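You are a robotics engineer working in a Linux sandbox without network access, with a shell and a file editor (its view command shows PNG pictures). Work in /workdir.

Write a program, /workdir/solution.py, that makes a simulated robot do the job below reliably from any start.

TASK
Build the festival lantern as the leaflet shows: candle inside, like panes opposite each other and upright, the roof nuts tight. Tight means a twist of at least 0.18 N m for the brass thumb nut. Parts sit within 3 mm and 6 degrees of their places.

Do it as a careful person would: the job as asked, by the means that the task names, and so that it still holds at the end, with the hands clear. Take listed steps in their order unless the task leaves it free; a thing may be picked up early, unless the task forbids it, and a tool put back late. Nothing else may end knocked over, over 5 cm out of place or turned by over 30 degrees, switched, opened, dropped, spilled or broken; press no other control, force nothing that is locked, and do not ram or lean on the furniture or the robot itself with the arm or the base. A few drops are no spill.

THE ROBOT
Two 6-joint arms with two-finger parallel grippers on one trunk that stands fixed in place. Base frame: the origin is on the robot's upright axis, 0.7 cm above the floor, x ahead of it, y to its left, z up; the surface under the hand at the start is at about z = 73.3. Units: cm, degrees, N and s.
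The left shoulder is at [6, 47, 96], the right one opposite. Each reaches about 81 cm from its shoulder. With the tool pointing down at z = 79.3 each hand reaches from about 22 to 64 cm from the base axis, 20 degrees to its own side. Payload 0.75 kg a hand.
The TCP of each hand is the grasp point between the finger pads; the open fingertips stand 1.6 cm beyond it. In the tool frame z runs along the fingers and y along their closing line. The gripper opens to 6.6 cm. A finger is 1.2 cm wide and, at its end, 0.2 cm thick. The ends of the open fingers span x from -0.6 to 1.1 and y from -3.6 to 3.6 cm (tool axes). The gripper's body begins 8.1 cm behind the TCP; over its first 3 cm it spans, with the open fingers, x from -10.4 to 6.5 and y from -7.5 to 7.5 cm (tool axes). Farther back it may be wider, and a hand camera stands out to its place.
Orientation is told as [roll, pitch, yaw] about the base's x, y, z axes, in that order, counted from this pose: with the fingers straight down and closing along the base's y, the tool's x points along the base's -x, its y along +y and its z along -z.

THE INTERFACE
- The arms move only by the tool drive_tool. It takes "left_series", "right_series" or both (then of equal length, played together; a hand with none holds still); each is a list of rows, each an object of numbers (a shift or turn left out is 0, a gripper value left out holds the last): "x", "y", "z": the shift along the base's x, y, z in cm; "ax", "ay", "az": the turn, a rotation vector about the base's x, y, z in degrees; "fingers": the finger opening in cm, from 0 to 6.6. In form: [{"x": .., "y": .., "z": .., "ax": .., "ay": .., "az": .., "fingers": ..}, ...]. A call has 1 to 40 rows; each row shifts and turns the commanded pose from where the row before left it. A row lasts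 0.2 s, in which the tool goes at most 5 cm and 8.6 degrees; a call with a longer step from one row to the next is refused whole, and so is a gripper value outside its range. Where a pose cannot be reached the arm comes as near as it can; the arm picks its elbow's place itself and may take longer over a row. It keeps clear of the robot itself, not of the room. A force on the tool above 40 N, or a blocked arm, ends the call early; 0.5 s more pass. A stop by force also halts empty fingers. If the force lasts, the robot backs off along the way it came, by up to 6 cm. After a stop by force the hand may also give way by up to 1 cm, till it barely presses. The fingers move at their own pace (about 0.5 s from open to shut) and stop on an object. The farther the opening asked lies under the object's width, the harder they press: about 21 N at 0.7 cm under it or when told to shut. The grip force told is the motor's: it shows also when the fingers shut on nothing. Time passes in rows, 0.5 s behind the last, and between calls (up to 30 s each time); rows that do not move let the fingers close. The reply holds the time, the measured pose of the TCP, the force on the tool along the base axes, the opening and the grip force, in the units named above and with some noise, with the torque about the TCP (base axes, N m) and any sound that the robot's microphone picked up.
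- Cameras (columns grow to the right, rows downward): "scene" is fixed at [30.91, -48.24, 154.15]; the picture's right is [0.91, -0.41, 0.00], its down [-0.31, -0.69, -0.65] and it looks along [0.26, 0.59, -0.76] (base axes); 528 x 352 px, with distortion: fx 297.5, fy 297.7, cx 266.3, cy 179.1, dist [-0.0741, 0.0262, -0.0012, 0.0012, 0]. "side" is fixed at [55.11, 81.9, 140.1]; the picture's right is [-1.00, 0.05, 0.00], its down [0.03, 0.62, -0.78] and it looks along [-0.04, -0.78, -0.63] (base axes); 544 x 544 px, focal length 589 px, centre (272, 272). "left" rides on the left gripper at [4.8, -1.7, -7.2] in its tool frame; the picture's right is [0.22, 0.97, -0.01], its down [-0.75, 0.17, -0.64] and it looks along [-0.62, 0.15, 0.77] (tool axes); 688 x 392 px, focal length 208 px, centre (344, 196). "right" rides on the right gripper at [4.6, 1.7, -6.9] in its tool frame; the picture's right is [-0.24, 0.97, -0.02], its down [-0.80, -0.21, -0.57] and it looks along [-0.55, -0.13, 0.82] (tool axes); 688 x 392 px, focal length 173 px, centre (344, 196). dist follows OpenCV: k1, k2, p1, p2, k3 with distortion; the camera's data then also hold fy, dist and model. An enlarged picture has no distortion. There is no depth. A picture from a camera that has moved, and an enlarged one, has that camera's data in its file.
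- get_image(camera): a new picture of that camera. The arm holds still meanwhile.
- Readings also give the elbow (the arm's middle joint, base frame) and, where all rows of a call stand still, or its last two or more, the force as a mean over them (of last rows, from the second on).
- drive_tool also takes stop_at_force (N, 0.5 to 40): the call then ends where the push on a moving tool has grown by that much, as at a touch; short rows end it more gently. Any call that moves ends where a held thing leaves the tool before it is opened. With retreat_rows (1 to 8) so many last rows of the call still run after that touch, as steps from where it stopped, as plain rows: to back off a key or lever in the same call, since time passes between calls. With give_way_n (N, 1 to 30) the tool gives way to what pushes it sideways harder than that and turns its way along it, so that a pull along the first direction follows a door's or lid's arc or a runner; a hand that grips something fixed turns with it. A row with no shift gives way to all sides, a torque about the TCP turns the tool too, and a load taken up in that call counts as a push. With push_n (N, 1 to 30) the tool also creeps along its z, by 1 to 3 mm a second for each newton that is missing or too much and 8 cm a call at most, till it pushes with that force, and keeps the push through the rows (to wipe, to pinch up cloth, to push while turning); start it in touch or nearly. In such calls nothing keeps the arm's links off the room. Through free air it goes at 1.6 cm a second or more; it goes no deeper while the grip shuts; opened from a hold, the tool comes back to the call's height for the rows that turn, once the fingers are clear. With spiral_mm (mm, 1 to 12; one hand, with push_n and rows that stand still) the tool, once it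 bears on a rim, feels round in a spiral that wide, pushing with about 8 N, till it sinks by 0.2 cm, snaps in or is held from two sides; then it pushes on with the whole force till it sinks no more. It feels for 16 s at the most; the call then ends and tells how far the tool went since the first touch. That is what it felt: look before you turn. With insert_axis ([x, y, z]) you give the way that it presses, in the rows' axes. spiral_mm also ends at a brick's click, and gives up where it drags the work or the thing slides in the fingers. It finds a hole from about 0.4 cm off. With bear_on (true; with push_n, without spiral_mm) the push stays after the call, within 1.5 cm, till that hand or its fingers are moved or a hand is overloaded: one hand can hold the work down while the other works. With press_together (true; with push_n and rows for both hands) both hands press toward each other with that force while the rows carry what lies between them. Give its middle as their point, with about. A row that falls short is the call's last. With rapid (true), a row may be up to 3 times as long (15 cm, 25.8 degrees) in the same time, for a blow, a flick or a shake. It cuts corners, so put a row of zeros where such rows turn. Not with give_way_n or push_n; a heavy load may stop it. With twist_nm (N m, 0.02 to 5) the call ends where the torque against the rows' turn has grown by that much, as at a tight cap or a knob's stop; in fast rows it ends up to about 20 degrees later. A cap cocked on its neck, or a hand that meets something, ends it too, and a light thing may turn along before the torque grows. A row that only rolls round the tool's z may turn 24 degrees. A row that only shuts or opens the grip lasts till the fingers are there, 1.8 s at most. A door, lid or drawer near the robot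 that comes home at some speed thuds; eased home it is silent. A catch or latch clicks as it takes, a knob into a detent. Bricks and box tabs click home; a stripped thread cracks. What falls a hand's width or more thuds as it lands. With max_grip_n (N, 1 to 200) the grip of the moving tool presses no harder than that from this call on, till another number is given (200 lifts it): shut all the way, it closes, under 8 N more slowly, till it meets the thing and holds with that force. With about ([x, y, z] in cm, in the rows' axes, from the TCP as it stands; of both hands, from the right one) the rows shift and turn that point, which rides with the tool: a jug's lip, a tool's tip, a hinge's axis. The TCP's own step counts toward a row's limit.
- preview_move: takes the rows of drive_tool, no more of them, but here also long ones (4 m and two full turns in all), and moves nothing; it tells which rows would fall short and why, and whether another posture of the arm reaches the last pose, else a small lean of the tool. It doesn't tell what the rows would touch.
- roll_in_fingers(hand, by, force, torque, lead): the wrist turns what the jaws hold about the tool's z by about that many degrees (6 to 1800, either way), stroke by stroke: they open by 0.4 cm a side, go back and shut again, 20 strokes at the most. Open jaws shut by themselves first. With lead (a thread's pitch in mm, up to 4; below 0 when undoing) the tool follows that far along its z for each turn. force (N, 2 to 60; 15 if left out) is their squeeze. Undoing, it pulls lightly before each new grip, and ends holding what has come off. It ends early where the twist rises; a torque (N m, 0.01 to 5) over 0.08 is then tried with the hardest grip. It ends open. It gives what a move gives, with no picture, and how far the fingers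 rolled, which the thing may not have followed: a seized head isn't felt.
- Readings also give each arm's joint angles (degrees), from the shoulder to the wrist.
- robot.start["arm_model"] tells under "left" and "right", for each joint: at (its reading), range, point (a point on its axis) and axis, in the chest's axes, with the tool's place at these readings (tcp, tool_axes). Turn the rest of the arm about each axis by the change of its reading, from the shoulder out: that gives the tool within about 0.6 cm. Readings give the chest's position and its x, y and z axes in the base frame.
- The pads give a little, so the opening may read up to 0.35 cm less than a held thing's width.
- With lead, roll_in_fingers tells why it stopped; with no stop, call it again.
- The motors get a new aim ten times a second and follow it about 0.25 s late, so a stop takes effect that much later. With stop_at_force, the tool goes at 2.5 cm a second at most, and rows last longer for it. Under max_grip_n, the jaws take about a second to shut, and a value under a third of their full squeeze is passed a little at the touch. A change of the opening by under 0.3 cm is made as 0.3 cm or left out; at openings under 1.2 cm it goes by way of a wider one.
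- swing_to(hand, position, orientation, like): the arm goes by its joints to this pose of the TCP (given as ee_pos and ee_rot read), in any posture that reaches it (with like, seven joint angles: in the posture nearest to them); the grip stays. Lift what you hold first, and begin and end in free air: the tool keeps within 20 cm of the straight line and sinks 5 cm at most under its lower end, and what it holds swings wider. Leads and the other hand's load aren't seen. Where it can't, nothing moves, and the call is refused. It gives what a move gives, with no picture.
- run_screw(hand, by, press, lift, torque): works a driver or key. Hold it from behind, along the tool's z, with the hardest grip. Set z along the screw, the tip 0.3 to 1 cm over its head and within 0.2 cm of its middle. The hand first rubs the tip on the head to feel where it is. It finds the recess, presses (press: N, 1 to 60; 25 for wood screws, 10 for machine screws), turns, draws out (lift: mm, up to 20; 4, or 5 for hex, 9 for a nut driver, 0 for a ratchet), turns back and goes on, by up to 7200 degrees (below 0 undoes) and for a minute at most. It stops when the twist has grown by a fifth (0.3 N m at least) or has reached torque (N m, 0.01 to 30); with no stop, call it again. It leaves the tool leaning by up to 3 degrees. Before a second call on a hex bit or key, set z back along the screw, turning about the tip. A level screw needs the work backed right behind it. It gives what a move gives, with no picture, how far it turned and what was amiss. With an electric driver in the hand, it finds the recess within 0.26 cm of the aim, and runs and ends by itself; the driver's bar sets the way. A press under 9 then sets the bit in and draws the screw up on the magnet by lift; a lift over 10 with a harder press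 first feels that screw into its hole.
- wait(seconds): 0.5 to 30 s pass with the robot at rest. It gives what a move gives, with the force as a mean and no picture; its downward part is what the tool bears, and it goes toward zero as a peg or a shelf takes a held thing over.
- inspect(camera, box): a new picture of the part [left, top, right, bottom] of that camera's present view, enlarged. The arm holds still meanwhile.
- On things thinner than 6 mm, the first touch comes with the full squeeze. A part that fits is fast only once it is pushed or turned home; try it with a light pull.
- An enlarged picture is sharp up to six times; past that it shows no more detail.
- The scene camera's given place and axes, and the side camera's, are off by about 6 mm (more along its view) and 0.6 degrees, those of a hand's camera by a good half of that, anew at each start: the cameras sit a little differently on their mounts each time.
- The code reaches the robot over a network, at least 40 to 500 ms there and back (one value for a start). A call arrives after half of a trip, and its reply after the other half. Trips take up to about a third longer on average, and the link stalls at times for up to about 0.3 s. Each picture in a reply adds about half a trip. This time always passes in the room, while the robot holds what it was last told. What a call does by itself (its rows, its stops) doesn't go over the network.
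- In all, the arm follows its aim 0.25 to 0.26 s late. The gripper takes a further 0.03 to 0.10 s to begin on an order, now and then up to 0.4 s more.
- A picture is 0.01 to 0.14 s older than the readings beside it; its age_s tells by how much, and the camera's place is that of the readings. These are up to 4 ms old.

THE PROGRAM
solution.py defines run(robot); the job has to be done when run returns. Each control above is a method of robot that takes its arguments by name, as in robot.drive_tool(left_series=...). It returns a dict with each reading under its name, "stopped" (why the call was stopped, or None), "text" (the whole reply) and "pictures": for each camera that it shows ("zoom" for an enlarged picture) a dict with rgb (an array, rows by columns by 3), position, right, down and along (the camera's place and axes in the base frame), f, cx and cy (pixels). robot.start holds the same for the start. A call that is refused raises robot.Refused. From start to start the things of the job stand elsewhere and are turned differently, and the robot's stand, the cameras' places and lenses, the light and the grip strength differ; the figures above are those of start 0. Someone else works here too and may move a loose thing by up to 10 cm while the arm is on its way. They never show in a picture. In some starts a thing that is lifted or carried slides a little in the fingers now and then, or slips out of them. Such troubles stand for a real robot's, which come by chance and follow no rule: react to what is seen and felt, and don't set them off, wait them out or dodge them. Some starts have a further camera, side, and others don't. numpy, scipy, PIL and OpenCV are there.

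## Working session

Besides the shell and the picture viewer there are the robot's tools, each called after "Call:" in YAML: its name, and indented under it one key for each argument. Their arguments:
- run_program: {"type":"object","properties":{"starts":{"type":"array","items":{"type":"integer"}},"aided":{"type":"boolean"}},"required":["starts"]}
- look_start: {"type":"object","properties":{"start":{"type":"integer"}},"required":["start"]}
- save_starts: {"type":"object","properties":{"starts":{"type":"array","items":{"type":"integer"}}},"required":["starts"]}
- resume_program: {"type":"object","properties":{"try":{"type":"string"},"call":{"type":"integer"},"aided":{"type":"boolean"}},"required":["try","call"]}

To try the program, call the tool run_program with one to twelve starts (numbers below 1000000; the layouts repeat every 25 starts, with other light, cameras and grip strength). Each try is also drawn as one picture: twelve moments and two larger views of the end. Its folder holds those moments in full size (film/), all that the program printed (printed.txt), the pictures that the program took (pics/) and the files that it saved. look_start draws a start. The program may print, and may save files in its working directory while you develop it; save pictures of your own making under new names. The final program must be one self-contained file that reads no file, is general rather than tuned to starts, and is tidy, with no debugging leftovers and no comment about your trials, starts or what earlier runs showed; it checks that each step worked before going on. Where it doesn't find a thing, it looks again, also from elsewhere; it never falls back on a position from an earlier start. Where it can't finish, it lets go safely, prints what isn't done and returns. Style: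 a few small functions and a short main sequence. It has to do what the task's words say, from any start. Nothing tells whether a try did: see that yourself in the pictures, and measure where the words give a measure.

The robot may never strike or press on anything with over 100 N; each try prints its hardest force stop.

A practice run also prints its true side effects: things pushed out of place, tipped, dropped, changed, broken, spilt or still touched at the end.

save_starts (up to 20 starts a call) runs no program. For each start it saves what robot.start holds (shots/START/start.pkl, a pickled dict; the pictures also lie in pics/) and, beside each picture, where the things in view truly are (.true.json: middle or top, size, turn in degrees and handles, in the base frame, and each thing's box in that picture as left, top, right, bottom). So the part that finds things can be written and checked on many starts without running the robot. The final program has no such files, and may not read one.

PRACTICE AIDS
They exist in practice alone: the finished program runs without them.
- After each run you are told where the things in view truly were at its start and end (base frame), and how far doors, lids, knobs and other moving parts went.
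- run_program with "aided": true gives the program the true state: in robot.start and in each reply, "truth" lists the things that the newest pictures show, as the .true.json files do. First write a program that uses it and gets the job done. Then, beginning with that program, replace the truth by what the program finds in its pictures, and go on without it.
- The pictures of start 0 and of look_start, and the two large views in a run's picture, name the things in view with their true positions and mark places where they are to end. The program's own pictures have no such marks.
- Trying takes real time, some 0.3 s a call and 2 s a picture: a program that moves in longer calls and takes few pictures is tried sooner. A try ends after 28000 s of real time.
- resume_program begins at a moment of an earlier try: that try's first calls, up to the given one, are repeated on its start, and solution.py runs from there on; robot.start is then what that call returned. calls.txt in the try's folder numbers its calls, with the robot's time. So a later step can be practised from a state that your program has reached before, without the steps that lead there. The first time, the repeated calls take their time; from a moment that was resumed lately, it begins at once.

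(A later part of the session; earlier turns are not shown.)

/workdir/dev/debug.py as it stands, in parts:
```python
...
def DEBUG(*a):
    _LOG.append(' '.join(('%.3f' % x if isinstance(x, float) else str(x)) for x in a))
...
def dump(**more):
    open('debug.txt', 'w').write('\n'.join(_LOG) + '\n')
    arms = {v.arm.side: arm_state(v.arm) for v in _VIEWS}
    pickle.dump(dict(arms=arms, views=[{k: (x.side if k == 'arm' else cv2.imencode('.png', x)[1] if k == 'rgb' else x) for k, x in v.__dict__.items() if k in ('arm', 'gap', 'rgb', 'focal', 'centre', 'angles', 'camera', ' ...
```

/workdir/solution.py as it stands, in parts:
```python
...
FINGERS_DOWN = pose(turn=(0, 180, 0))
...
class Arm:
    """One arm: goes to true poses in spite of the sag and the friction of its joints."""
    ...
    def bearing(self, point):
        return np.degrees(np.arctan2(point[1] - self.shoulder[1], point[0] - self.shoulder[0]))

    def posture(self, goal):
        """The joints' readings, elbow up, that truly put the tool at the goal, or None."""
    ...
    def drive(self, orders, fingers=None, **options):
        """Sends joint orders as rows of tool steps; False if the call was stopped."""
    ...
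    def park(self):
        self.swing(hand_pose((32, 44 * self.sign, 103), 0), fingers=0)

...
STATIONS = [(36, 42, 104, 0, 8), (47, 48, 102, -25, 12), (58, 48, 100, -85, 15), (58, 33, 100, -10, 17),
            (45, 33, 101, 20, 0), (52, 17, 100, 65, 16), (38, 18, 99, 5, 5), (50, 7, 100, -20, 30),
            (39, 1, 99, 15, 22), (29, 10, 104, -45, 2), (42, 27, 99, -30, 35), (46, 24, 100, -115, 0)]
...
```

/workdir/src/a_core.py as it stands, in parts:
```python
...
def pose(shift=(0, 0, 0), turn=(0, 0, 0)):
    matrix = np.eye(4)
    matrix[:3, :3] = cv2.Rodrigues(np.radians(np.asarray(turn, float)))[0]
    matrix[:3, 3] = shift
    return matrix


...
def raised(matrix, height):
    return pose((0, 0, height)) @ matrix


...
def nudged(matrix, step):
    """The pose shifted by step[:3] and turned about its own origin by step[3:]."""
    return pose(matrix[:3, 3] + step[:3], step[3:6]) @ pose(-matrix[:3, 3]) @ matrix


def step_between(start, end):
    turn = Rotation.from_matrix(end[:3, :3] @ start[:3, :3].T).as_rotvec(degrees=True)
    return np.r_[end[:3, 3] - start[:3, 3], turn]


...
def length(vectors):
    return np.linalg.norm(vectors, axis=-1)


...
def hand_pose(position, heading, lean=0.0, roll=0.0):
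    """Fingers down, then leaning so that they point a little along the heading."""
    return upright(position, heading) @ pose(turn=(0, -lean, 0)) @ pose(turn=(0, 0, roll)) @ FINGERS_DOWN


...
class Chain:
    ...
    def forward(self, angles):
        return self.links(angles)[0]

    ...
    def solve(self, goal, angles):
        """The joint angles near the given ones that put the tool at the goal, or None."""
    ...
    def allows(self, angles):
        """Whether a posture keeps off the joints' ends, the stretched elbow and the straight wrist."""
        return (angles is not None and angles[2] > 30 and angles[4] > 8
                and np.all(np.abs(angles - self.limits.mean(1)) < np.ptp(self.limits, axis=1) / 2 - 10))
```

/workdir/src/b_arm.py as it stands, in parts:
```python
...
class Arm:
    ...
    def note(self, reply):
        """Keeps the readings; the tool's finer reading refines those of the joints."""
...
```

View /tmp/s.png

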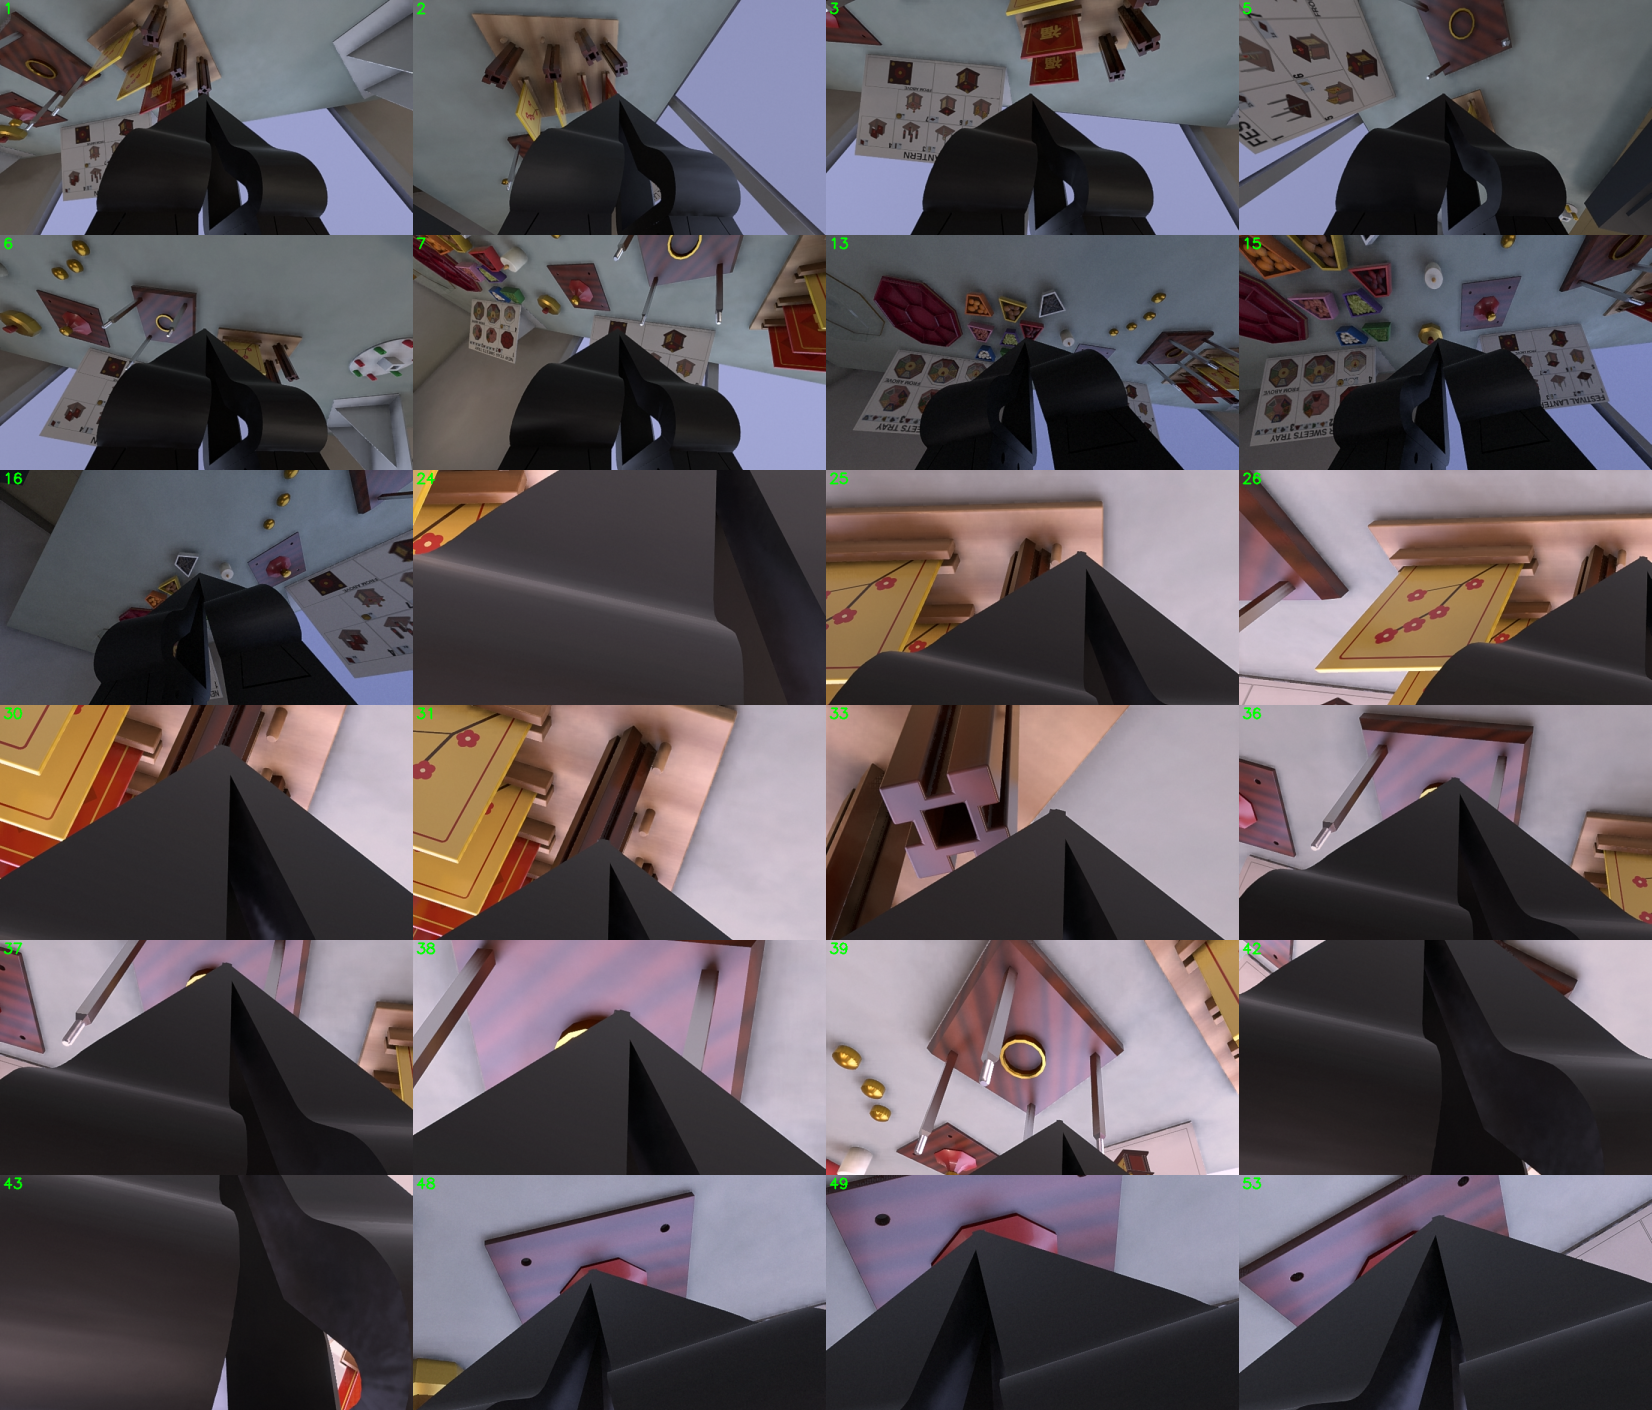

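View /workdir/start0/pics/000_side.png

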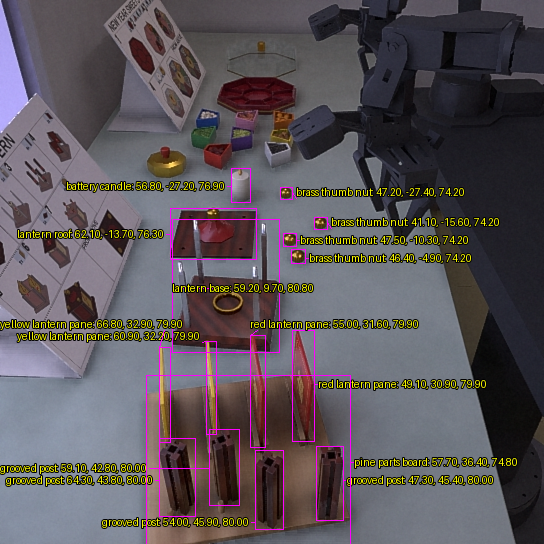

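```bash
cd /workdir && grep -v "view" runs/010_start22/debug.txt | cut -c1-190 | head -50; cat runs/010_start22/calls.txt | head -12 | cut -c1-200; ls runs/010_start22
```

```text
    . t4.7 r n20 [ 32.05 -43.93 104.12] lag[ 0.39 -0.03  1.93 -0.93 -1.47  0.46] gap 0.00 22N F[3.3, 0.9, 2.7]   
    . t7.4 l n10 [ 36.01  42.05 104.75] lag[ 0.17  0.01  1.06 -0.37 -0.57  0.35] gap 0.00 24N F[3.6, -1.1, 0.7]   
    . t10.1 l n8 [ 47.04  47.85 101.63] lag[-0.05  0.19 -0.36 -0.81 -0.31  0.2 ] gap 0.00 23N F[-4.3, 0.0, -1.0]   
    . t14.4 l n16 [57.92 47.99 99.8 ] lag[ 0.23 -0.22  0.97 -0.58 -1.87  0.18] gap 0.00 24N F[-5.2, 0.3, -2.7]   
    . t19.3 l n19 [58.03 32.89 99.93] lag[-0.11  1.2  -1.63  0.44  1.47 -0.01] gap 0.00 24N F[-3.0, 0.7, 0.3]   
    . t22.4 l n10 [ 44.92  32.96 101.22] lag[-0.32 -0.09 -0.08  0.93  0.75 -0.82] gap 0.00 24N F[5.0, -1.9, 0.0]   
    . t26.1 l n13 [51.87 16.97 99.67] lag[-0.43  0.12  0.17  1.51 -1.19 -0.7 ] gap 0.00 24N F[-4.5, 2.2, -0.9]   
    . t30.4 l n16 [38.06 18.08 99.13] lag[ 0.42 -0.2  -0.15 -0.13  0.89 -0.27] gap 0.00 24N F[3.7, -3.2, -0.3]   
    . t33.5 l n10 [49.83  7.12 99.5 ] lag[ 0.27  0.95 -1.62 -0.84  0.55  0.65] gap 0.00 24N F[-5.0, 3.5, -0.8]   
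    . t36.8 l n11 [39.05  1.14 98.72] lag[-0.08 -0.83 -0.1   1.02 -0.17 -0.65] gap 0.00 23N F[-0.1, 1.6, -2.6]   
    . t41.3 l n17 [ 29.04   9.73 104.27] lag[ 0.6  -0.85  1.05 -1.15  0.23  0.62] gap 0.00 24N F[3.2, -5.4, 1.8]   
    . t45.0 l n13 [42.   27.02 99.59] lag[ 0.21 -0.17  0.87 -1.44 -0.85  1.53] gap 0.00 24N F[3.5, -3.5, 1.3]   
    . t50.7 l n23 [46.14 23.95 99.67] lag[ 0.16 -0.8   1.35 -0.17 -1.63 -0.6 ] gap 0.00 23N F[-4.8, 3.0, -2.7]   
    . t57.4 l n28 [ 31.87  44.08 103.44] lag[-0.39  0.76 -0.06  0.49  0.53 -0.1 ] gap 0.00 23N F[2.9, -0.1, 1.2]   
    . t59.1 r n5 [ 36.03 -42.01 103.89] lag[ 0.38  0.44 -0.31 -0.47 -0.35  0.46] gap 0.00 22N F[-2.8, -0.8, -1.7]   
    . t61.8 r n8 [ 46.95 -47.79 101.85] lag[-0.19  0.34 -0.09 -0.66 -0.86  0.21] gap 0.00 23N F[-3.0, 0.6, -1.2]   
    . t66.3 r n16 [ 57.99 -47.94  99.6 ] lag[-0.07 -0.43  0.93  0.03 -1.74 -0.5 ] gap 0.00 22N F[-4.6, -0.1, -0.5]   
    . t71.2 r n19 [ 57.98 -32.84 100.07] lag[ 0.07  1.38 -1.76 -0.2   1.55  0.3 ] gap 0.00 23N F[-4.7, -2.1, -2.1]   
    . t74.3 r n10 [ 45.12 -33.05 101.01] lag[-0.1  -0.13 -0.42  0.74  1.59 -0.26] gap 0.00 22N F[4.5, 2.7, 0.7]   
    . t78.0 r n13 [ 51.95 -17.03  99.59] lag[-0.4   0.58 -0.86  1.72  0.06 -0.98] gap 0.00 23N F[-4.7, -3.8, -1.1]   
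    . t82.5 r n16 [ 37.93 -18.08  99.23] lag[ 0.35 -0.23  0.11 -0.23  0.34  0.34] gap 0.00 23N F[3.9, 2.5, 1.2]   
    . t85.6 r n10 [50.14 -6.99 99.55] lag[ 0.37  0.18 -0.23 -0.87 -0.16  0.73] gap 0.00 22N F[-3.9, -4.4, -0.5]   
    . t88.9 r n11 [39.17 -0.99 98.77] lag[ 0.09 -0.95  0.3   0.51  0.58 -0.18] gap 0.00 22N F[4.0, 5.6, -0.4]   
    . t93.5 r n17 [ 29.01  -9.97 104.38] lag[ 0.54 -0.76  1.15 -0.77 -0.45  0.02] gap 0.00 22N F[3.7, 4.4, 0.0]   
    . t97.1 r n13 [ 41.68 -27.05  99.44] lag[ 0.26  0.24  0.14 -2.26 -0.6   2.52] gap 0.00 22N F[3.4, 2.7, -0.3]   
    . t102.8 r n23 [ 46.18 -23.95  99.7 ] lag[-0.16 -1.06  1.8   0.59 -2.09 -1.39] gap 0.00 22N F[-5.0, -3.9, -1.5]   
    . t109.5 r n28 [ 31.87 -44.1  103.36] lag[-0.01  0.67 -0.14  0.1   0.57 -0.09] gap 0.00 22N F[3.0, -0.4, 0.5]   
calib 4452 0.627 [[ 1.46  0.23 -0.4  -0.23 -3.51  1.39  0.09  0.41  0.48 -0.03  0.   -0.  ]
 [-0.06 -0.05  0.52 -3.78  1.39 -1.82 -0.01  0.03 -0.2  -0.23  0.1  -0.  ]]
    . t129.4 l n9 [38.95 41.2  91.7 ] lag[ 0.15  1.41 -0.79  0.21  0.17  0.12] gap 0.00 24N F[-0.9, -1.0, 1.1]   
    . t135.3 l n20 [47.42 48.15 91.5 ] lag[ 0.17 -0.3   0.35 -0.61 -1.07 -0.  ] gap 0.00 24N F[-3.4, 0.2, -0.1]   
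    . t141.7 l n23 [33.47 39.02 94.57] lag[-0.25  0.95 -0.05  0.64  0.48 -0.42] gap 0.00 23N F[2.4, -1.2, 0.9]   
    . t145.9 l n12 [46.54 40.17 91.24] lag[-0.39  0.28 -1.09  0.89  1.44 -0.18] gap 0.00 23N F[-3.6, 1.4, -1.7]   
    . t151.1 l n17 [37.43  9.19 96.3 ] lag[ 0.03  0.19 -0.44  0.57  0.34 -0.44] gap 0.00 23N F[-2.0, 4.3, -1.1]   
    . t155.5 l n13 [46.32 17.41 96.51] lag[ 0.38 -0.94  0.41 -1.25 -0.33  1.09] gap 0.00 24N F[3.8, -2.7, 0.3]   
    . t160.5 l n16 [31.19  5.31 91.77] lag[-0.43 -0.64  0.53  2.9  -0.69 -2.76] gap 0.00 23N F[2.6, -2.6, -0.1]   
    . t166.2 l n19 [51.48 13.24 98.23] lag[ 0.41  0.08 -0.18 -1.51  0.37  1.09] gap 0.00 23N F[-4.3, 3.3, -0.6]   
    . t171.4 l n17 [ 40.08   9.91 102.91] lag[-0.22  0.74 -0.59  0.83  0.65 -0.06] gap 0.00 23N F[-4.4, 4.7, -2.7]   
    . t175.9 l n19 [ 31.92  44.04 103.78] lag[ 0.18  0.39  0.92 -0.24 -0.59  0.03] gap 0.00 23N F[4.0, -0.8, 1.5]   
    . t180.3 r n18 [ 51.13 -21.97  91.38] lag[-0.19  0.68 -1.71  0.07  0.82  0.45] gap 0.00 22N F[-3.8, -2.0, 0.2]   
    . t184.3 r n13 [ 59.58 -29.12  91.71] lag[ 0.08  0.03  0.32 -0.9  -1.22  1.31] gap 0.00 22N F[-4.9, -1.4, -0.7]   
    . t189.0 r n16 [ 45.32 -20.1   89.35] lag[ 0.01  0.06 -0.64 -0.43  0.92  0.83] gap 0.00 22N F[2.6, 3.6, -1.5]   
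    . t192.4 r n10 [ 61.54 -20.16  91.51] lag[-0.19  0.39 -0.8   0.15  0.55 -0.6 ] gap 0.00 22N F[-5.9, -2.8, -0.9]   
    . t196.3 r n12 [ 46.15 -32.83  90.24] lag[-0.37 -0.28  0.54  0.73 -0.05 -0.8 ] gap 0.00 22N F[4.5, 1.8, 0.1]   
1 4.7 s drive_tool
2 7.4 s drive_tool
3 7.6 s get_image
4 10.1 s drive_tool
5 10.3 s get_image
6 14.4 s drive_tool
7 14.7 s get_image
8 19.3 s drive_tool
9 19.6 s get_image
10 22.4 s drive_tool
11 22.6 s get_image
12 26.1 s drive_tool
calls.txt
debug.txt
dump.pkl
film
film.png
pics
printed.txt
solution.py
```

```bash
cd /workdir && mkdir -p exp && cat > dev/build.sh <<'E'
#!/bin/bash
cd /workdir; cat src/*.py dev/debug.py "$@" > solution.py && python3 -m py_compile solution.py && echo built
E
chmod +x dev/build.sh
sed -i 's/angles\[4\] > 8/angles[4] > 4/' src/a_core.py
cat > exp/e1.py <<'E'

def ball(c,r): return np.array(c)+np.r_[np.eye(3),-np.eye(3)]*r
def glide(self, goal, mode):
    path=np.linspace(self.angles,self.posture(goal),30)
    tools = [self.chain.forward(angles) for angles in path]
    steps = np.array([step_between(a, b) for a, b in zip(tools, tools[1:])])
    cost = np.r_[0, np.cumsum(np.maximum(length(steps[:, :3]) / 2.2, length(steps[:, 3:]) / 4.5) + 1e-6)]
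    count=int(cost[-1]+3)
    if mode in (0,1):
        eased = (1 - np.cos(np.linspace(0, np.pi, count + 1))) / 2 * cost[-1]
    else:
        left=[0];st=0.03
        while left[-1]<cost[-1]:
            left.append(left[-1]+st);st=min(1.3,st*(2 if mode==2 else 1.5))
        eased=(left[-1]-np.array(left[::-1]))/left[-1]*cost[-1]
    aims = np.transpose([np.interp(eased, cost, joint) for joint in path.T])
    ways=np.sign(path[-1]-path[0])
    orders=list(aims[1:]+self.sag+self.friction*ways)
    if mode==1: orders+=[orders[-1]]*3
    self.drive(orders)
    DEBUG('mode',mode,'n',len(orders),'ways',ways,'err',self.angles-path[-1],step_between(goal,self.tool))
    if mode==0:
        for n in (1,4):
            self.drive([self.order]*n);DEBUG('     then',n,'err',self.angles-path[-1],step_between(goal,self.tool))
def run(robot):
  try:
    arms=L,R=Arm(robot,'left'),Arm(robot,'right')
    R.park()
    for mode in range(4):
        for x,y,z,f,l in STATIONS[1:7]:
            p=(x,y,z);glide(L,hand_pose(p,L.bearing(p),l,f-L.bearing(p)),mode)
  finally: dump()
E
dev/build.sh exp/e1.py
```

```text
built
```

Call:
run_program:
  starts: [22]

```text
start 22: the program ran to its end; ended at 115 s after 37 calls; force stops 0; side effects: none; picture: runs/011_start22/film.png
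truly, at the start (base frame, cm): lantern base middle [53.3, 9.3, 81.7], turned -73.0 degrees; grooved post middle [47.5, 41.1, 80.9], turned -21.0 degrees; grooved post middle [54.0, 43.2, 80.9], turned -75.0 degrees; grooved post middle [58.7, 47.5, 80.9], turned -137.0 degrees; grooved post middle [64.0, 46.7, 80.9], turned 120.0 degrees; red lantern pane middle [67.5, 36.6, 80.8], turned -71.0 degrees; yellow lantern pane middle [56.2, 32.7, 80.8], turned -71.0 degrees; red lantern pane middle [61.8, 34.6, 80.8], turned -71.0 degrees; yellow lantern pane middle [50.5, 30.8, 80.8], turned -71.0 degrees; battery candle middle [58.0, -32.9, 77.8], turned 113.0 degrees; lantern roof middle [67.6, -17.1, 77.1], turned -85.0 degrees; brass thumb nut middle [44.9, -10.6, 75.1], turned 105.0 degrees; brass thumb nut middle [52.7, -17.0, 75.1], turned 138.0 degrees; brass thumb nut middle [40.2, -13.2, 75.1], turned 111.0 degrees; brass thumb nut middle [49.3, -12.9, 75.1], turned 72.0 degrees; pine parts board middle [57.4, 37.9, 75.6], turned -71.0 degrees
truly, at the end (base frame, cm): lantern base middle [53.3, 9.3, 81.7], turned -73.0 degrees; grooved post middle [47.5, 41.1, 80.9], turned -21.0 degrees; grooved post middle [54.0, 43.2, 80.9], turned -75.0 degrees; grooved post middle [58.7, 47.5, 80.9], turned -137.0 degrees; grooved post middle [64.0, 46.7, 80.9], turned 120.0 degrees; red lantern pane middle [67.5, 36.6, 80.8], turned -71.0 degrees; yellow lantern pane middle [56.2, 32.7, 80.8], turned -71.0 degrees; red lantern pane middle [61.8, 34.6, 80.8], turned -71.0 degrees; yellow lantern pane middle [50.5, 30.8, 80.8], turned -71.0 degrees; battery candle middle [58.0, -32.9, 77.8], turned 113.0 degrees; lantern roof middle [67.6, -17.1, 77.1], turned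 -85.0 degrees; brass thumb nut middle [44.9, -10.6, 75.1], turned 105.0 degrees; brass thumb nut middle [52.7, -17.0, 75.1], turned 138.0 degrees; brass thumb nut middle [40.2, -13.2, 75.1], turned 111.0 degrees; brass thumb nut middle [49.3, -12.9, 75.1], turned 72.0 degrees; white melon seed dish middle [49.0, -42.5, 75.9], turned 31.0 degrees
```

```bash
cd /workdir && grep -v "^    \." $(ls -d runs/* | tail -1)/debug.txt | cut -c1-190
```

```text
mode 0 n 13 ways [-1. -1.  1. -1. -1. -1.] err [-0.54 -0.01 -0.96  0.73  1.   -0.71] [ 0.05  0.15  0.51 -0.58 -0.   -0.06]
     then 1 err [-0.53 -0.02 -0.95  0.7   0.98 -0.7 ] [ 0.05  0.15  0.51 -0.55 -0.01 -0.07]
     then 4 err [-0.53 -0.02 -0.95  0.7   0.98 -0.7 ] [ 0.05  0.15  0.51 -0.55 -0.01 -0.07]
mode 0 n 16 ways [ 1.  1. -1. -1. -1. -1.] err [-0.36  0.97 -1.86  0.95  2.04 -0.71] [ 0.07  0.01  0.08 -0.79  1.12 -0.28]
     then 1 err [-0.36  0.97 -1.88  0.95  2.03 -0.71] [ 0.08  0.01  0.09 -0.79  1.1  -0.28]
     then 4 err [-0.36  0.97 -1.88  0.95  2.03 -0.71] [ 0.08  0.01  0.09 -0.79  1.1  -0.28]
mode 0 n 19 ways [ 1.  1. -1. -1. -1.  1.] err [-0.07 -0.09  0.1   0.37 -0.52 -0.52] [ 0.11 -0.09  0.08 -0.34 -0.44 -0.41]
     then 1 err [-0.07 -0.09  0.1   0.37 -0.52 -0.52] [ 0.11 -0.09  0.08 -0.34 -0.44 -0.41]
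     then 4 err [-0.07 -0.09  0.1   0.37 -0.52 -0.52] [ 0.11 -0.09  0.08 -0.34 -0.44 -0.41]
mode 0 n 10 ways [ 1. -1.  1. -1.  1.  1.] err [ 0.04 -0.73  0.23 -0.33 -0.39 -0.06] [ 0.01  0.09  0.41  0.01 -0.95 -0.14]
     then 1 err [ 0.03 -0.71  0.22 -0.31 -0.38 -0.07] [ 0.01  0.09  0.4  -0.   -0.92 -0.13]
     then 4 err [ 0.03 -0.71  0.22 -0.31 -0.38 -0.07] [ 0.01  0.09  0.4  -0.   -0.92 -0.13]
mode 0 n 13 ways [ 1.  1. -1.  1. -1.  1.] err [ 0.28  0.52 -0.97 -0.87  0.82  0.37] [ 0.09 -0.03  0.02  0.85 -0.11  0.07]
     then 1 err [ 0.27  0.53 -0.98 -0.87  0.82  0.37] [ 0.1  -0.03  0.02  0.84 -0.12  0.08]
     then 4 err [ 0.27  0.53 -0.98 -0.87  0.82  0.37] [ 0.1  -0.03  0.02  0.84 -0.12  0.08]
mode 0 n 16 ways [ 1. -1.  1.  1.  1. -1.] err [-0.07 -0.34 -0.12 -0.01  0.01 -0.01] [ 0.06  0.02  0.32 -0.29 -0.34  0.05]
     then 1 err [-0.04 -0.33 -0.13 -0.    0.   -0.  ] [ 0.05  0.    0.32 -0.3  -0.34  0.04]
     then 4 err [-0.04 -0.33 -0.13 -0.    0.   -0.  ] [ 0.05  0.    0.32 -0.3  -0.34  0.04]
mode 1 n 20 ways [-1. -1.  1. -1. -1. -1.] err [-0.41 -0.33 -0.19  0.78  0.19 -0.69] [-0.02  0.04  0.34 -0.62 -0.36 -0.16]
mode 1 n 19 ways [ 1.  1. -1. -1.  1. -1.] err [-0.18  1.22 -2.2   0.9   2.5  -0.72] [ 0.06 -0.14  0.02 -0.76  1.5  -0.48]
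mode 1 n 22 ways [ 1.  1. -1. -1. -1.  1.] err [-0.09  0.16 -0.37  0.4  -0.31 -0.39] [ 0.23 -0.11  0.12 -0.41 -0.44 -0.26]
mode 1 n 13 ways [ 1. -1.  1. -1.  1.  1.] err [ 0.19 -0.13 -0.43 -0.31  0.03  0.11] [ 0.13 -0.08  0.32  0.11 -0.6  -0.11]
mode 1 n 16 ways [ 1.  1. -1.  1. -1.  1.] err [ 0.51  0.61 -0.83 -1.07  0.28  0.95] [ 0.12 -0.24 -0.09  0.7  -0.4   0.4 ]
mode 1 n 19 ways [ 1. -1.  1.  1.  1. -1.] err [ 0.29 -0.19 -0.37 -0.16  0.11  0.28] [-0.03 -0.2   0.34 -0.2  -0.42 -0.04]
mode 2 n 16 ways [-1. -1.  1.  1. -1. -1.] err [-0.42 -0.24 -0.42  1.11  0.32 -0.69] [ 0.04 -0.06  0.4  -0.94 -0.37 -0.11]
mode 2 n 15 ways [ 1.  1. -1. -1.  1. -1.] err [-0.24  0.98 -1.96  0.95  2.28 -0.79] [ 0.03 -0.1   0.11 -0.78  1.28 -0.49]
mode 2 n 18 ways [ 1.  1. -1. -1. -1.  1.] err [-0.21  0.24 -0.36  0.49 -0.24 -0.76] [ 0.23 -0.02  0.02 -0.35 -0.28 -0.49]
mode 2 n 11 ways [ 1. -1.  1. -1.  1.  1.] err [ 0.09 -0.41 -0.02 -0.25 -0.42 -0.29] [ 0.12 -0.02  0.31 -0.06 -0.88 -0.41]
mode 2 n 13 ways [ 1.  1. -1.  1. -1.  1.] err [ 0.39  0.44 -0.74 -0.87  0.78  0.47] [-0.03 -0.08 -0.04  0.89 -0.    0.06]
mode 2 n 15 ways [ 1. -1.  1.  1.  1. -1.] err [ 0.12 -0.47  0.05 -0.15 -0.04  0.05] [-0.05 -0.01  0.33 -0.2  -0.44 -0.1 ]
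mode 3 n 19 ways [-1. -1.  1.  1. -1. -1.] err [-0.59 -0.33 -0.4   1.35  0.5  -1.07] [-0.04 -0.02  0.44 -1.11 -0.27 -0.27]
mode 3 n 18 ways [ 1.  1. -1. -1.  1. -1.] err [-0.37  1.02 -1.85  0.94  2.25 -0.66] [-0.    0.02  0.01 -0.81  1.4  -0.23]
mode 3 n 21 ways [ 1.  1. -1. -1. -1.  1.] err [-0.27  0.16 -0.27  0.47 -0.22 -0.54] [ 0.2   0.05  0.04 -0.39 -0.23 -0.22]
mode 3 n 14 ways [ 1. -1.  1. -1.  1.  1.] err [-0.   -0.39  0.02 -0.13 -0.26 -0.3 ] [ 0.06  0.03  0.27 -0.09 -0.63 -0.31]
mode 3 n 16 ways [ 1.  1. -1.  1. -1.  1.] err [ 0.42  0.17 -0.24 -1.01  0.54  0.35] [-0.11 -0.01 -0.06  1.02 -0.11 -0.09]
mode 3 n 18 ways [ 1. -1.  1.  1.  1. -1.] err [ 0.03 -0.62  0.52 -0.05 -0.22  0.19] [-0.14  0.12  0.19 -0.19 -0.26  0.15]
```

```bash
cd /workdir && cat > exp/e2.py <<'E'

def swing_to(a,goal):
    e=Rotation.from_matrix((goal@FINGERS_DOWN)[:3,:3]).as_euler('xyz',degrees=True)
    a.note(a.robot.swing_to(hand=a.side,position=goal[:3,3].tolist(),orientation=e.tolist()));a.order=a.chain.solve(goal,a.angles)
def run(robot):
  try:
    arms=L,R=Arm(robot,'left'),Arm(robot,'right')
    R.park()
    def show(t): DEBUG(t,'q',L.order.round(),'err',L.angles-L.order,step_between(L.chain.forward(L.order),L.tool),L.reply['left_ft_force'],L.reply['left_wrist_torque'])
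    def go(g,n):
        s=L.chain.forward(L.order);st=step_between(s,g);L.drive([L.chain.solve(nudged(s,st*(k+1)/n),L.order) for k in range(n)])
    for p,f,l in (((58,48,100),-85,15),((58,48,100),0,15),((32,8,100),-20,0)):
        g=hand_pose(p,L.bearing(p),l,f-L.bearing(p))
        swing_to(L,g);show('swing')
        for k in range(4):
            go(raised(g,-2),3);show('down')
            go(g,3);show('up  ')
        for k in range(2):
            go(g@pose(turn=(0,0,40)),6);show('roll+')
            go(g,6);show('back')
            go(g@pose(turn=(0,0,-40)),6);show('roll-')
            go(g,6);show('back')
        for d in ((-6,0,0),(0,6,0),(0,-4,0)):
            go(pose(d)@g,6);show(str(d))
            go(g,6);show('back')
  finally: dump()
E
dev/build.sh exp/e2.py
```

```text
built
```

Call:
run_program:
  starts: [22]

```text
start 22: the program ran to its end; ended at 125 s after 70 calls; force stops 0; side effects: none; picture: runs/012_start22/film.png
truly, at the start (base frame, cm): lantern base middle [53.3, 9.3, 81.7], turned -73.0 degrees; grooved post middle [47.5, 41.1, 80.9], turned -21.0 degrees; grooved post middle [54.0, 43.2, 80.9], turned -75.0 degrees; grooved post middle [58.7, 47.5, 80.9], turned -137.0 degrees; grooved post middle [64.0, 46.7, 80.9], turned 120.0 degrees; red lantern pane middle [67.5, 36.6, 80.8], turned -71.0 degrees; yellow lantern pane middle [56.2, 32.7, 80.8], turned -71.0 degrees; red lantern pane middle [61.8, 34.6, 80.8], turned -71.0 degrees; yellow lantern pane middle [50.5, 30.8, 80.8], turned -71.0 degrees; battery candle middle [58.0, -32.9, 77.8], turned 113.0 degrees; lantern roof middle [67.6, -17.1, 77.1], turned -85.0 degrees; brass thumb nut middle [44.9, -10.6, 75.1], turned 105.0 degrees;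 brass thumb nut middle [52.7, -17.0, 75.1], turned 138.0 degrees; brass thumb nut middle [40.2, -13.2, 75.1], turned 111.0 degrees; brass thumb nut middle [49.3, -12.9, 75.1], turned 72.0 degrees; pine parts board middle [57.4, 37.9, 75.6], turned -71.0 degrees
truly, at the end (base frame, cm): lantern base middle [53.3, 9.3, 81.7], turned -73.0 degrees; grooved post middle [47.5, 41.1, 80.9], turned -21.0 degrees; grooved post middle [54.0, 43.2, 80.9], turned -75.0 degrees; grooved post middle [58.7, 47.5, 80.9], turned -137.0 degrees; grooved post middle [64.0, 46.7, 80.9], turned 120.0 degrees; red lantern pane middle [67.5, 36.6, 80.8], turned -71.0 degrees; yellow lantern pane middle [56.2, 32.7, 80.8], turned -71.0 degrees; red lantern pane middle [61.8, 34.6, 80.8], turned -71.0 degrees; yellow lantern pane middle [50.5, 30.8, 80.8], turned -71.0 degrees; battery candle middle [58.0, -32.9, 77.8], turned 113.0 degrees; lantern roof middle [67.6, -17.1, 77.1], turned -85.0 degrees; brass thumb nut middle [44.9, -10.6, 75.1], turned 105.0 degrees; brass thumb nut middle [52.7, -17.0, 75.1], turned 138.0 degrees; brass thumb nut middle [40.2, -13.2, 75.1], turned 111.0 degrees; brass thumb nut middle [49.3, -12.9, 75.1], turned 72.0 degrees; white melon seed dish middle [49.0, -42.5, 75.9], turned 31.0 degrees
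```

```bash
cd /workdir && grep -v "^    \." $(ls -d runs/* | tail -1)/debug.txt | cut -c1-200
```

```text
swing q [ -1.  22.  72.  -0.  71. -86.] err [ 0.03  0.31  0.96 -0.08  0.28  0.28] [-0.44 -0.01 -0.88 -0.02  1.54  0.24] [-4.7, -0.6, -1.8] [0.04, 0.11, 0.0]
down q [ -1.  23.  75.  -0.  67. -86.] err [ 0.03  0.06  0.49 -0.03  0.12  0.23] [-0.24 -0.02 -0.36 -0.04  0.66  0.2 ] [-0.1, -0.2, 1.8] [0.06, 0.11, 0.02]
up   q [ -1.  22.  72.  -0.  71. -86.] err [ 0.07  0.61  1.01 -0.06 -0.12  0.25] [-0.31 -0.05 -1.15 -0.03  1.49  0.17] [-3.1, 0.1, -1.4] [0.04, -0.13, 0.0]
down q [ -1.  23.  75.  -0.  67. -86.] err [ 0.02  0.21  0.15 -0.03  0.28  0.23] [-0.15 -0.01 -0.31 -0.04  0.64  0.2 ] [-0.1, 0.4, 1.5] [0.04, 0.14, 0.04]
up   q [ -1.  22.  72.  -0.  71. -86.] err [ 0.02  0.78  1.23 -0.06 -0.33  0.23] [-0.32 -0.   -1.43 -0.02  1.69  0.19] [-2.5, 0.1, -1.6] [0.08, -0.1, -0.01]
down q [ -1.  23.  75.  -0.  67. -86.] err [ 0.03  0.29  0.13 -0.03  0.26  0.19] [-0.13 -0.02 -0.36 -0.03  0.67  0.15] [1.0, 0.2, 1.3] [0.03, 0.11, -0.01]
up   q [ -1.  22.  72.  -0.  71. -86.] err [ 0.07  0.82  1.19 -0.06 -0.32  0.2 ] [-0.3  -0.05 -1.43 -0.02  1.68  0.12] [-3.2, -0.3, -1.9] [0.04, -0.11, 0.01]
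down q [ -1.  23.  75.  -0.  67. -86.] err [ 0.04  0.38 -0.03 -0.03  0.32  0.19] [-0.08 -0.03 -0.35 -0.03  0.66  0.14] [0.1, -0.6, 1.5] [0.01, 0.14, -0.01]
up   q [ -1.  22.  72.  -0.  71. -86.] err [ 0.04  1.01  0.86 -0.04 -0.13  0.19] [-0.23 -0.03 -1.43 -0.03  1.75  0.13] [-2.3, -0.3, -1.6] [0.06, -0.12, 0.01]
roll+ q [  -1.   22.   72.   -0.   71. -126.] err [ 0.05  1.02  0.64 -0.06  0.22  0.03] [-0.26 -0.03 -1.33  0.02  1.88 -0.03] [-3.9, 0.3, -2.7] [0.03, -0.12, -0.01]
back q [ -1.  22.  72.  -0.  71. -86.] err [-0.03  1.02  0.65 -0.03  0.17 -0.4 ] [-0.25  0.03 -1.33  0.1   1.84 -0.37] [-0.6, -0.1, 0.0] [0.0, 0.07, 0.0]
roll- q [ -1.  22.  72.  -0.  71. -46.] err [-0.02  0.99  0.7  -0.12  0.05 -0.3 ] [-0.23  0.05 -1.32  0.16  1.74 -0.28] [0.0, 0.0, -0.3] [-0.01, 0.12, -0.02]
back q [ -1.  22.  72.  -0.  71. -86.] err [-0.02  1.    0.67 -0.05  0.14  0.25] [-0.25  0.03 -1.33 -0.05  1.82  0.26] [0.9, 0.2, 0.4] [0.04, -0.02, 0.01]
roll+ q [  -1.   22.   72.   -0.   71. -126.] err [-0.02  1.02  0.63 -0.06  0.2   0.19] [-0.25  0.03 -1.32 -0.03  1.84  0.2 ] [-2.1, -0.4, -1.2] [0.03, -0.02, 0.0]
back q [ -1.  22.  72.  -0.  71. -86.] err [-0.03  1.03  0.6  -0.09  0.11 -0.41] [-0.21  0.05 -1.31  0.15  1.75 -0.38] [-2.2, 0.2, -3.0] [0.02, -0.09, 0.0]
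roll- q [ -1.  22.  72.  -0.  71. -46.] err [-0.03  1.02  0.5   0.01  0.23 -0.37] [-0.21  0.02 -1.25  0.04  1.75 -0.33] [-1.5, -0.2, -1.1] [-0.05, 0.08, -0.01]
back q [ -1.  22.  72.  -0.  71. -86.] err [-0.05  1.01  0.52  0.03  0.02  0.19] [-0.15  0.03 -1.23 -0.11  1.55  0.23] [1.7, -0.1, 0.5] [-0.04, 0.08, -0.04]
(-6, 0, 0) q [ -1.  10.  89.   0.  65. -86.] err [ 0.15  1.59  0.07 -0.02  0.07  0.17] [ 0.04 -0.11 -1.33 -0.06  1.74  0.01] [5.7, 0.7, 1.2] [-0.03, 0.15, 0.0]
back q [ -1.  22.  72.  -0.  71. -86.] err [-0.01  0.1   1.47  0.06 -0.62 -0.09] [-0.35 -0.02 -0.93 -0.05  0.95 -0.08] [-6.0, -0.5, -1.7] [-0.01, -0.08, -0.02]
(0, 6, 0) q [ -8.  23.  70.   2.  72. -94.] err [ 0.1   0.1   1.2  -0.22 -0.35  0.2 ] [-0.32 -0.07 -0.79  0.03  0.96  0.09] [-4.9, -0.8, -1.8] [0.05, -0.11, -0.02]
back q [ -1.  22.  72.  -0.  71. -86.] err [ 0.    1.17  0.58  0.05 -0.02 -0.2 ] [-0.15 -0.02 -1.41 -0.03  1.73 -0.19] [5.3, 0.4, 0.4] [-0.02, 0.12, -0.02]
(0, -4, 0) q [  4.  23.  71.  -1.  71. -81.] err [ 0.    0.94  0.95  0.07 -0.19 -0.17] [-0.25 -0.01 -1.42  0.08  1.71 -0.17] [-2.8, 0.4, -2.4] [-0.03, -0.03, -0.03]
back q [ -1.  22.  72.  -0.  71. -86.] err [ 0.06  1.18  0.61 -0.19 -0.02  0.1 ] [-0.16  0.01 -1.44  0.14  1.77  0.02] [-0.7, 0.5, -1.8] [0.01, -0.03, 0.01]
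swing q [-1. 22. 72.  0. 71. -1.] err [ 0.03  1.15  0.47  0.02  0.08 -0.35] [-0.14 -0.04 -1.33  0.03  1.69 -0.37] [2.3, 0.0, 0.0] [-0.01, 0.08, 0.01]
down q [-1. 23. 75.  0. 67. -1.] err [ 0.04  0.59  0.47  0.03  0.1  -0.34] [-0.21 -0.05 -0.83  0.03  1.16 -0.37] [2.7, -0.2, 1.5] [-0.01, 0.13, -0.03]
up   q [-1. 22. 72.  0. 71. -1.] err [ 0.03  1.12  1.34  0.02 -0.44 -0.35] [-0.31 -0.04 -1.79  0.03  2.02 -0.37] [0.0, -0.9, -1.4] [0.0, -0.11, -0.01]
down q [-1. 23. 75.  0. 67. -1.] err [ 0.02  0.6   0.53  0.03  0.02 -0.35] [-0.21 -0.03 -0.87  0.04  1.16 -0.36] [2.3, 0.9, 1.7] [-0.03, 0.11, 0.04]
up   q [-1. 22. 72.  0. 71. -1.] err [ 0.02  1.14  1.43  0.01 -0.46 -0.25] [-0.34 -0.03 -1.86  0.01  2.11 -0.27] [-0.4, 0.9, -1.8] [0.01, -0.07, 0.02]
down q [-1. 23. 75.  0. 67. -1.] err [ 0.04  0.62  0.38  0.02  0.07 -0.24] [-0.16 -0.05 -0.8   0.02  1.07 -0.27] [2.3, 0.3, 1.5] [-0.01, 0.1, 0.04]
up   q [-1. 22. 72.  0. 71. -1.] err [ 0.03  1.12  1.37  0.01 -0.39 -0.25] [-0.34 -0.04 -1.81  0.01  2.1  -0.27] [-1.3, 0.7, -2.2] [-0.03, -0.14, -0.02]
down q [-1. 23. 75.  0. 67. -1.] err [ 0.02  0.64  0.15  0.02  0.11 -0.25] [-0.08 -0.03 -0.68  0.03  0.9  -0.26] [1.2, -0.3, 2.1] [-0.03, 0.11, 0.02]
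up   q [-1. 22. 72.  0. 71. -1.] err [ 0.02  1.13  1.1   0.01 -0.45 -0.25] [-0.21 -0.03 -1.65  0.02  1.78 -0.27] [-2.7, 0.5, -2.6] [-0.02, -0.13, 0.02]
roll+ q [ -1.  22.  72.  -0.  71. -41.] err [ 0.04  1.15  0.75 -0.05 -0.01  0.01] [-0.22 -0.02 -1.5   0.01  1.89 -0.03] [0.3, 0.6, -1.3] [-0.03, -0.12, -0.01]
back q [-1. 22. 72.  0. 71. -1.] err [ 0.02  1.16  0.73 -0.08  0.12 -0.34] [-0.26  0.   -1.51  0.12  2.03 -0.36] [-1.4, 0.6, -1.4] [0.03, -0.07, -0.01]
roll- q [-1. 22. 72.  0. 71. 39.] err [ 0.03  1.16  0.71  0.13  0.04 -0.55] [-0.22 -0.07 -1.48 -0.03  1.9  -0.54] [-0.1, -0.4, -1.7] [0.02, -0.06, -0.01]
back q [-1. 22. 72.  0. 71. -1.] err [ 0.01  1.14  0.6  -0.    0.04  0.24] [-0.18 -0.01 -1.4  -0.09  1.78  0.22] [1.6, -0.2, 0.4] [0.05, 0.12, 0.01]
roll+ q [ -1.  22.  72.  -0.  71. -41.] err [-0.02  1.16  0.58 -0.09  0.14  0.34] [-0.2   0.04 -1.41 -0.03  1.87  0.34] [-0.5, -0.5, -0.5] [-0.04, -0.1, 0.0]
back q [-1. 22. 72.  0. 71. -1.] err [ 0.01  1.18  0.49  0.08  0.21 -0.47] [-0.19 -0.04 -1.39 -0.    1.89 -0.46] [-2.1, 0.0, -1.1] [-0.01, -0.01, -0.01]
roll- q [-1. 22. 72.  0. 71. 39.] err [ 0.02  1.17  0.54 -0.1   0.14 -0.12] [-0.19  0.01 -1.4   0.09  1.86 -0.15] [1.6, 0.4, -0.6] [-0.03, 0.04, 0.02]
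back q [-1. 22. 72.  0. 71. -1.] err [-0.01  1.16  0.5  -0.08  0.23  0.44] [-0.2   0.03 -1.37 -0.06  1.88  0.43] [-0.5, -0.6, -0.8] [-0.04, 0.08, 0.0]
(-6, 0, 0) q [-1. 10. 89.  0. 65. -1.] err [ 0.19  1.43  0.26 -0.13  0.01  0.34] [-0.03 -0.11 -1.3   0.01  1.7   0.12] [5.2, 0.6, 1.0] [-0.01, 0.12, 0.03]
back q [-1. 22. 72.  0. 71. -1.] err [ 0.01  0.11  1.32 -0.09 -0.49  0.11] [-0.33  0.01 -0.86  0.04  0.94  0.08] [-4.6, 0.8, 0.3] [-0.01, -0.11, 0.01]
(0, 6, 0) q [-8. 23. 70.  2. 72. -9.] err [ 0.03  0.35  0.84 -0.19 -0.09  0.19] [-0.27  0.   -0.83 -0.02  1.12  0.15] [-5.2, -0.4, -1.4] [0.05, -0.1, 0.0]
back q [-1. 22. 72.  0. 71. -1.] err [-0.11  1.38  0.18  0.11  0.24 -0.23] [-0.07  0.06 -1.38 -0.08  1.79 -0.11] [4.7, 0.1, 1.0] [0.02, 0.07, -0.02]
(0, -4, 0) q [ 4. 23. 71. -1. 71.  4.] err [-0.09  1.18  0.52  0.14  0.05 -0.19] [-0.15  0.04 -1.39  0.02  1.76 -0.08] [0.2, 0.1, -0.4] [-0.06, -0.06, 0.01]
back q [-1. 22. 72.  0. 71. -1.] err [ 0.08  1.35  0.21 -0.17  0.16  0.35] [-0.06 -0.02 -1.37  0.05  1.73  0.24] [2.9, 0.1, 0.9] [-0.01, 0.01, 0.06]
swing q [56. 22. 71.  0. 87. 36.] err [ 0.06  0.37  0.8   0.07 -0.08 -0.26] [-0.2   0.17 -0.72  0.87  0.67 -0.31] [-3.2, 4.0, -1.4] [-0.09, -0.02, -0.04]
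down q [56. 23. 74.  0. 84. 36.] err [ 0.05  0.29 -0.07  0.06  0.45 -0.26] [-0.12  0.06 -0.2   0.52  0.42 -0.3 ] [0.5, 0.2, 1.8] [0.06, 0.05, 0.02]
up   q [56. 22. 71.  0. 87. 36.] err [ 0.03  0.79  0.84  0.11 -0.12 -0.23] [-0.18  0.16 -1.08  1.2   0.93 -0.25] [-2.6, 3.4, -2.3] [-0.1, -0.06, 0.01]
down q [56. 23. 74.  0. 84. 36.] err [ 0.01  0.37  0.23  0.08  0.32 -0.23] [-0.14  0.14 -0.42  0.72  0.58 -0.23] [0.1, -0.4, 1.5] [0.11, 0.06, -0.02]
up   q [56. 22. 71.  0. 87. 36.] err [ 0.02  0.79  0.69  0.08 -0.18 -0.18] [-0.12  0.1  -1.    1.03  0.78 -0.19] [-2.4, 3.5, -1.5] [-0.1, -0.06, 0.01]
down q [56. 23. 74.  0. 84. 36.] err [-0.    0.45 -0.12  0.04  0.38 -0.18] [-0.05  0.05 -0.31  0.57  0.43 -0.18] [0.9, -0.2, 0.3] [0.1, 0.05, -0.01]
up   q [56. 22. 71.  0. 87. 36.] err [ 0.05  0.86  0.9   0.06 -0.17 -0.16] [-0.18  0.16 -1.17  1.29  0.94 -0.21] [-2.1, 3.3, -1.8] [-0.09, -0.09, -0.01]
down q [56. 23. 74.  0. 84. 36.] err [-0.    0.45 -0.01  0.07  0.37 -0.19] [-0.08  0.08 -0.36  0.63  0.51 -0.18] [0.2, -0.7, 2.1] [0.1, 0.02, 0.0]
up   q [56. 22. 71.  0. 87. 36.] err [ 0.01  0.84  0.79  0.05 -0.06 -0.18] [-0.15  0.18 -1.1   1.29  0.92 -0.19] [-2.4, 3.2, -1.7] [-0.08, -0.06, -0.02]
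roll+ q [56. 22. 71.  0. 87. -4.] err [ 0.01  0.82  0.79  0.01 -0.19  0.12] [-0.11  0.15 -1.08  1.18  0.79  0.11] [-1.0, 1.9, -1.5] [-0.13, -0.04, 0.0]
back q [56. 22. 71.  0. 87. 36.] err [ 0.03  0.87  0.58 -0.14  0.08 -0.27] [-0.09  0.18 -1.01  1.35  0.74 -0.3 ] [-0.2, 1.9, -1.1] [-0.06, -0.02, 0.05]
roll- q [56. 22. 71.  0. 87. 76.] err [ 0.02  0.87  0.56 -0.13 -0.13 -0.37] [-0.04  0.11 -1.    1.15  0.61 -0.4 ] [1.3, -0.6, -0.4] [-0.02, 0.04, 0.0]
back q [56. 22. 71.  0. 87. 36.] err [ 0.02  0.85  0.57 -0.21  0.    0.63] [-0.04  0.17 -0.99  1.3   0.6   0.6 ] [-0.4, 1.7, 0.2] [-0.04, 0.05, 0.02]
roll+ q [56. 22. 71.  0. 87. -4.] err [ 0.02  0.87  0.47 -0.19  0.11  0.33] [-0.05  0.16 -0.95  1.31  0.64  0.3 ] [-2.4, 3.9, -1.4] [-0.08, -0.04, 0.0]
back q [56. 22. 71.  0. 87. 36.] err [ 0.01  0.86  0.47 -0.23  0.1  -0.27] [-0.03  0.17 -0.94  1.3   0.6  -0.3 ] [-1.1, 1.8, -1.0] [-0.06, 0.02, -0.01]
roll- q [56. 22. 71.  0. 87. 76.] err [ 0.04  0.86  0.45 -0.23  0.06 -0.15] [-0.04  0.14 -0.94  1.27  0.57 -0.21] [-1.1, 0.9, -1.5] [-0.01, -0.01, 0.01]
back q [56. 22. 71.  0. 87. 36.] err [ 0.02  0.86  0.45 -0.02  0.13  0.23] [-0.1   0.13 -0.94  1.22  0.79  0.2 ] [-2.1, 1.4, -1.8] [-0.07, -0.08, 0.02]
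(-6, 0, 0) q [63. 16. 80.  0. 84. 43.] err [-0.09  1.79 -0.19 -0.02  0.6  -0.06] [ 0.06  0.06 -1.27  1.97  0.99  0.04] [1.7, -5.6, 2.0] [0.12, 0.0, -0.05]
back q [56. 22. 71.  0. 87. 36.] err [ 0.1   0.25  1.04 -0.03 -0.3   0.12] [-0.21  0.19 -0.74  0.84  0.52  0.02] [-3.2, 4.9, -1.8] [-0.15, -0.06, 0.02]
(0, 6, 0) q [52. 12. 85.  0. 82. 32.] err [ 0.03  1.65  0.06 -0.01  0.18  0.1 ] [-0.01 -0.02 -1.24  1.49  1.16  0.07] [2.8, -5.2, 1.3] [0.07, 0.1, 0.02]
back q [56. 22. 71.  0. 87. 36.] err [-0.04  0.16  1.1  -0.03 -0.26 -0.15] [-0.14  0.29 -0.7   0.85  0.53 -0.11] [-2.8, 4.1, -2.4] [-0.1, -0.08, -0.01]
(0, -4, 0) q [59. 30. 58.  0. 92. 39.] err [-0.05  0.35  0.86 -0.02 -0.08 -0.23] [-0.08  0.23 -0.75  0.97  0.57 -0.17] [-2.7, 5.9, -1.2] [-0.08, -0.04, -0.02]
back q [56. 22. 71.  0. 87. 36.] err [ 0.07  1.92 -0.18 -0.04  0.45  0.04] [-0.02 -0.04 -1.47  1.84  1.17 -0.02] [2.9, -6.6, 0.5] [0.09, 0.08, 0.02]
```

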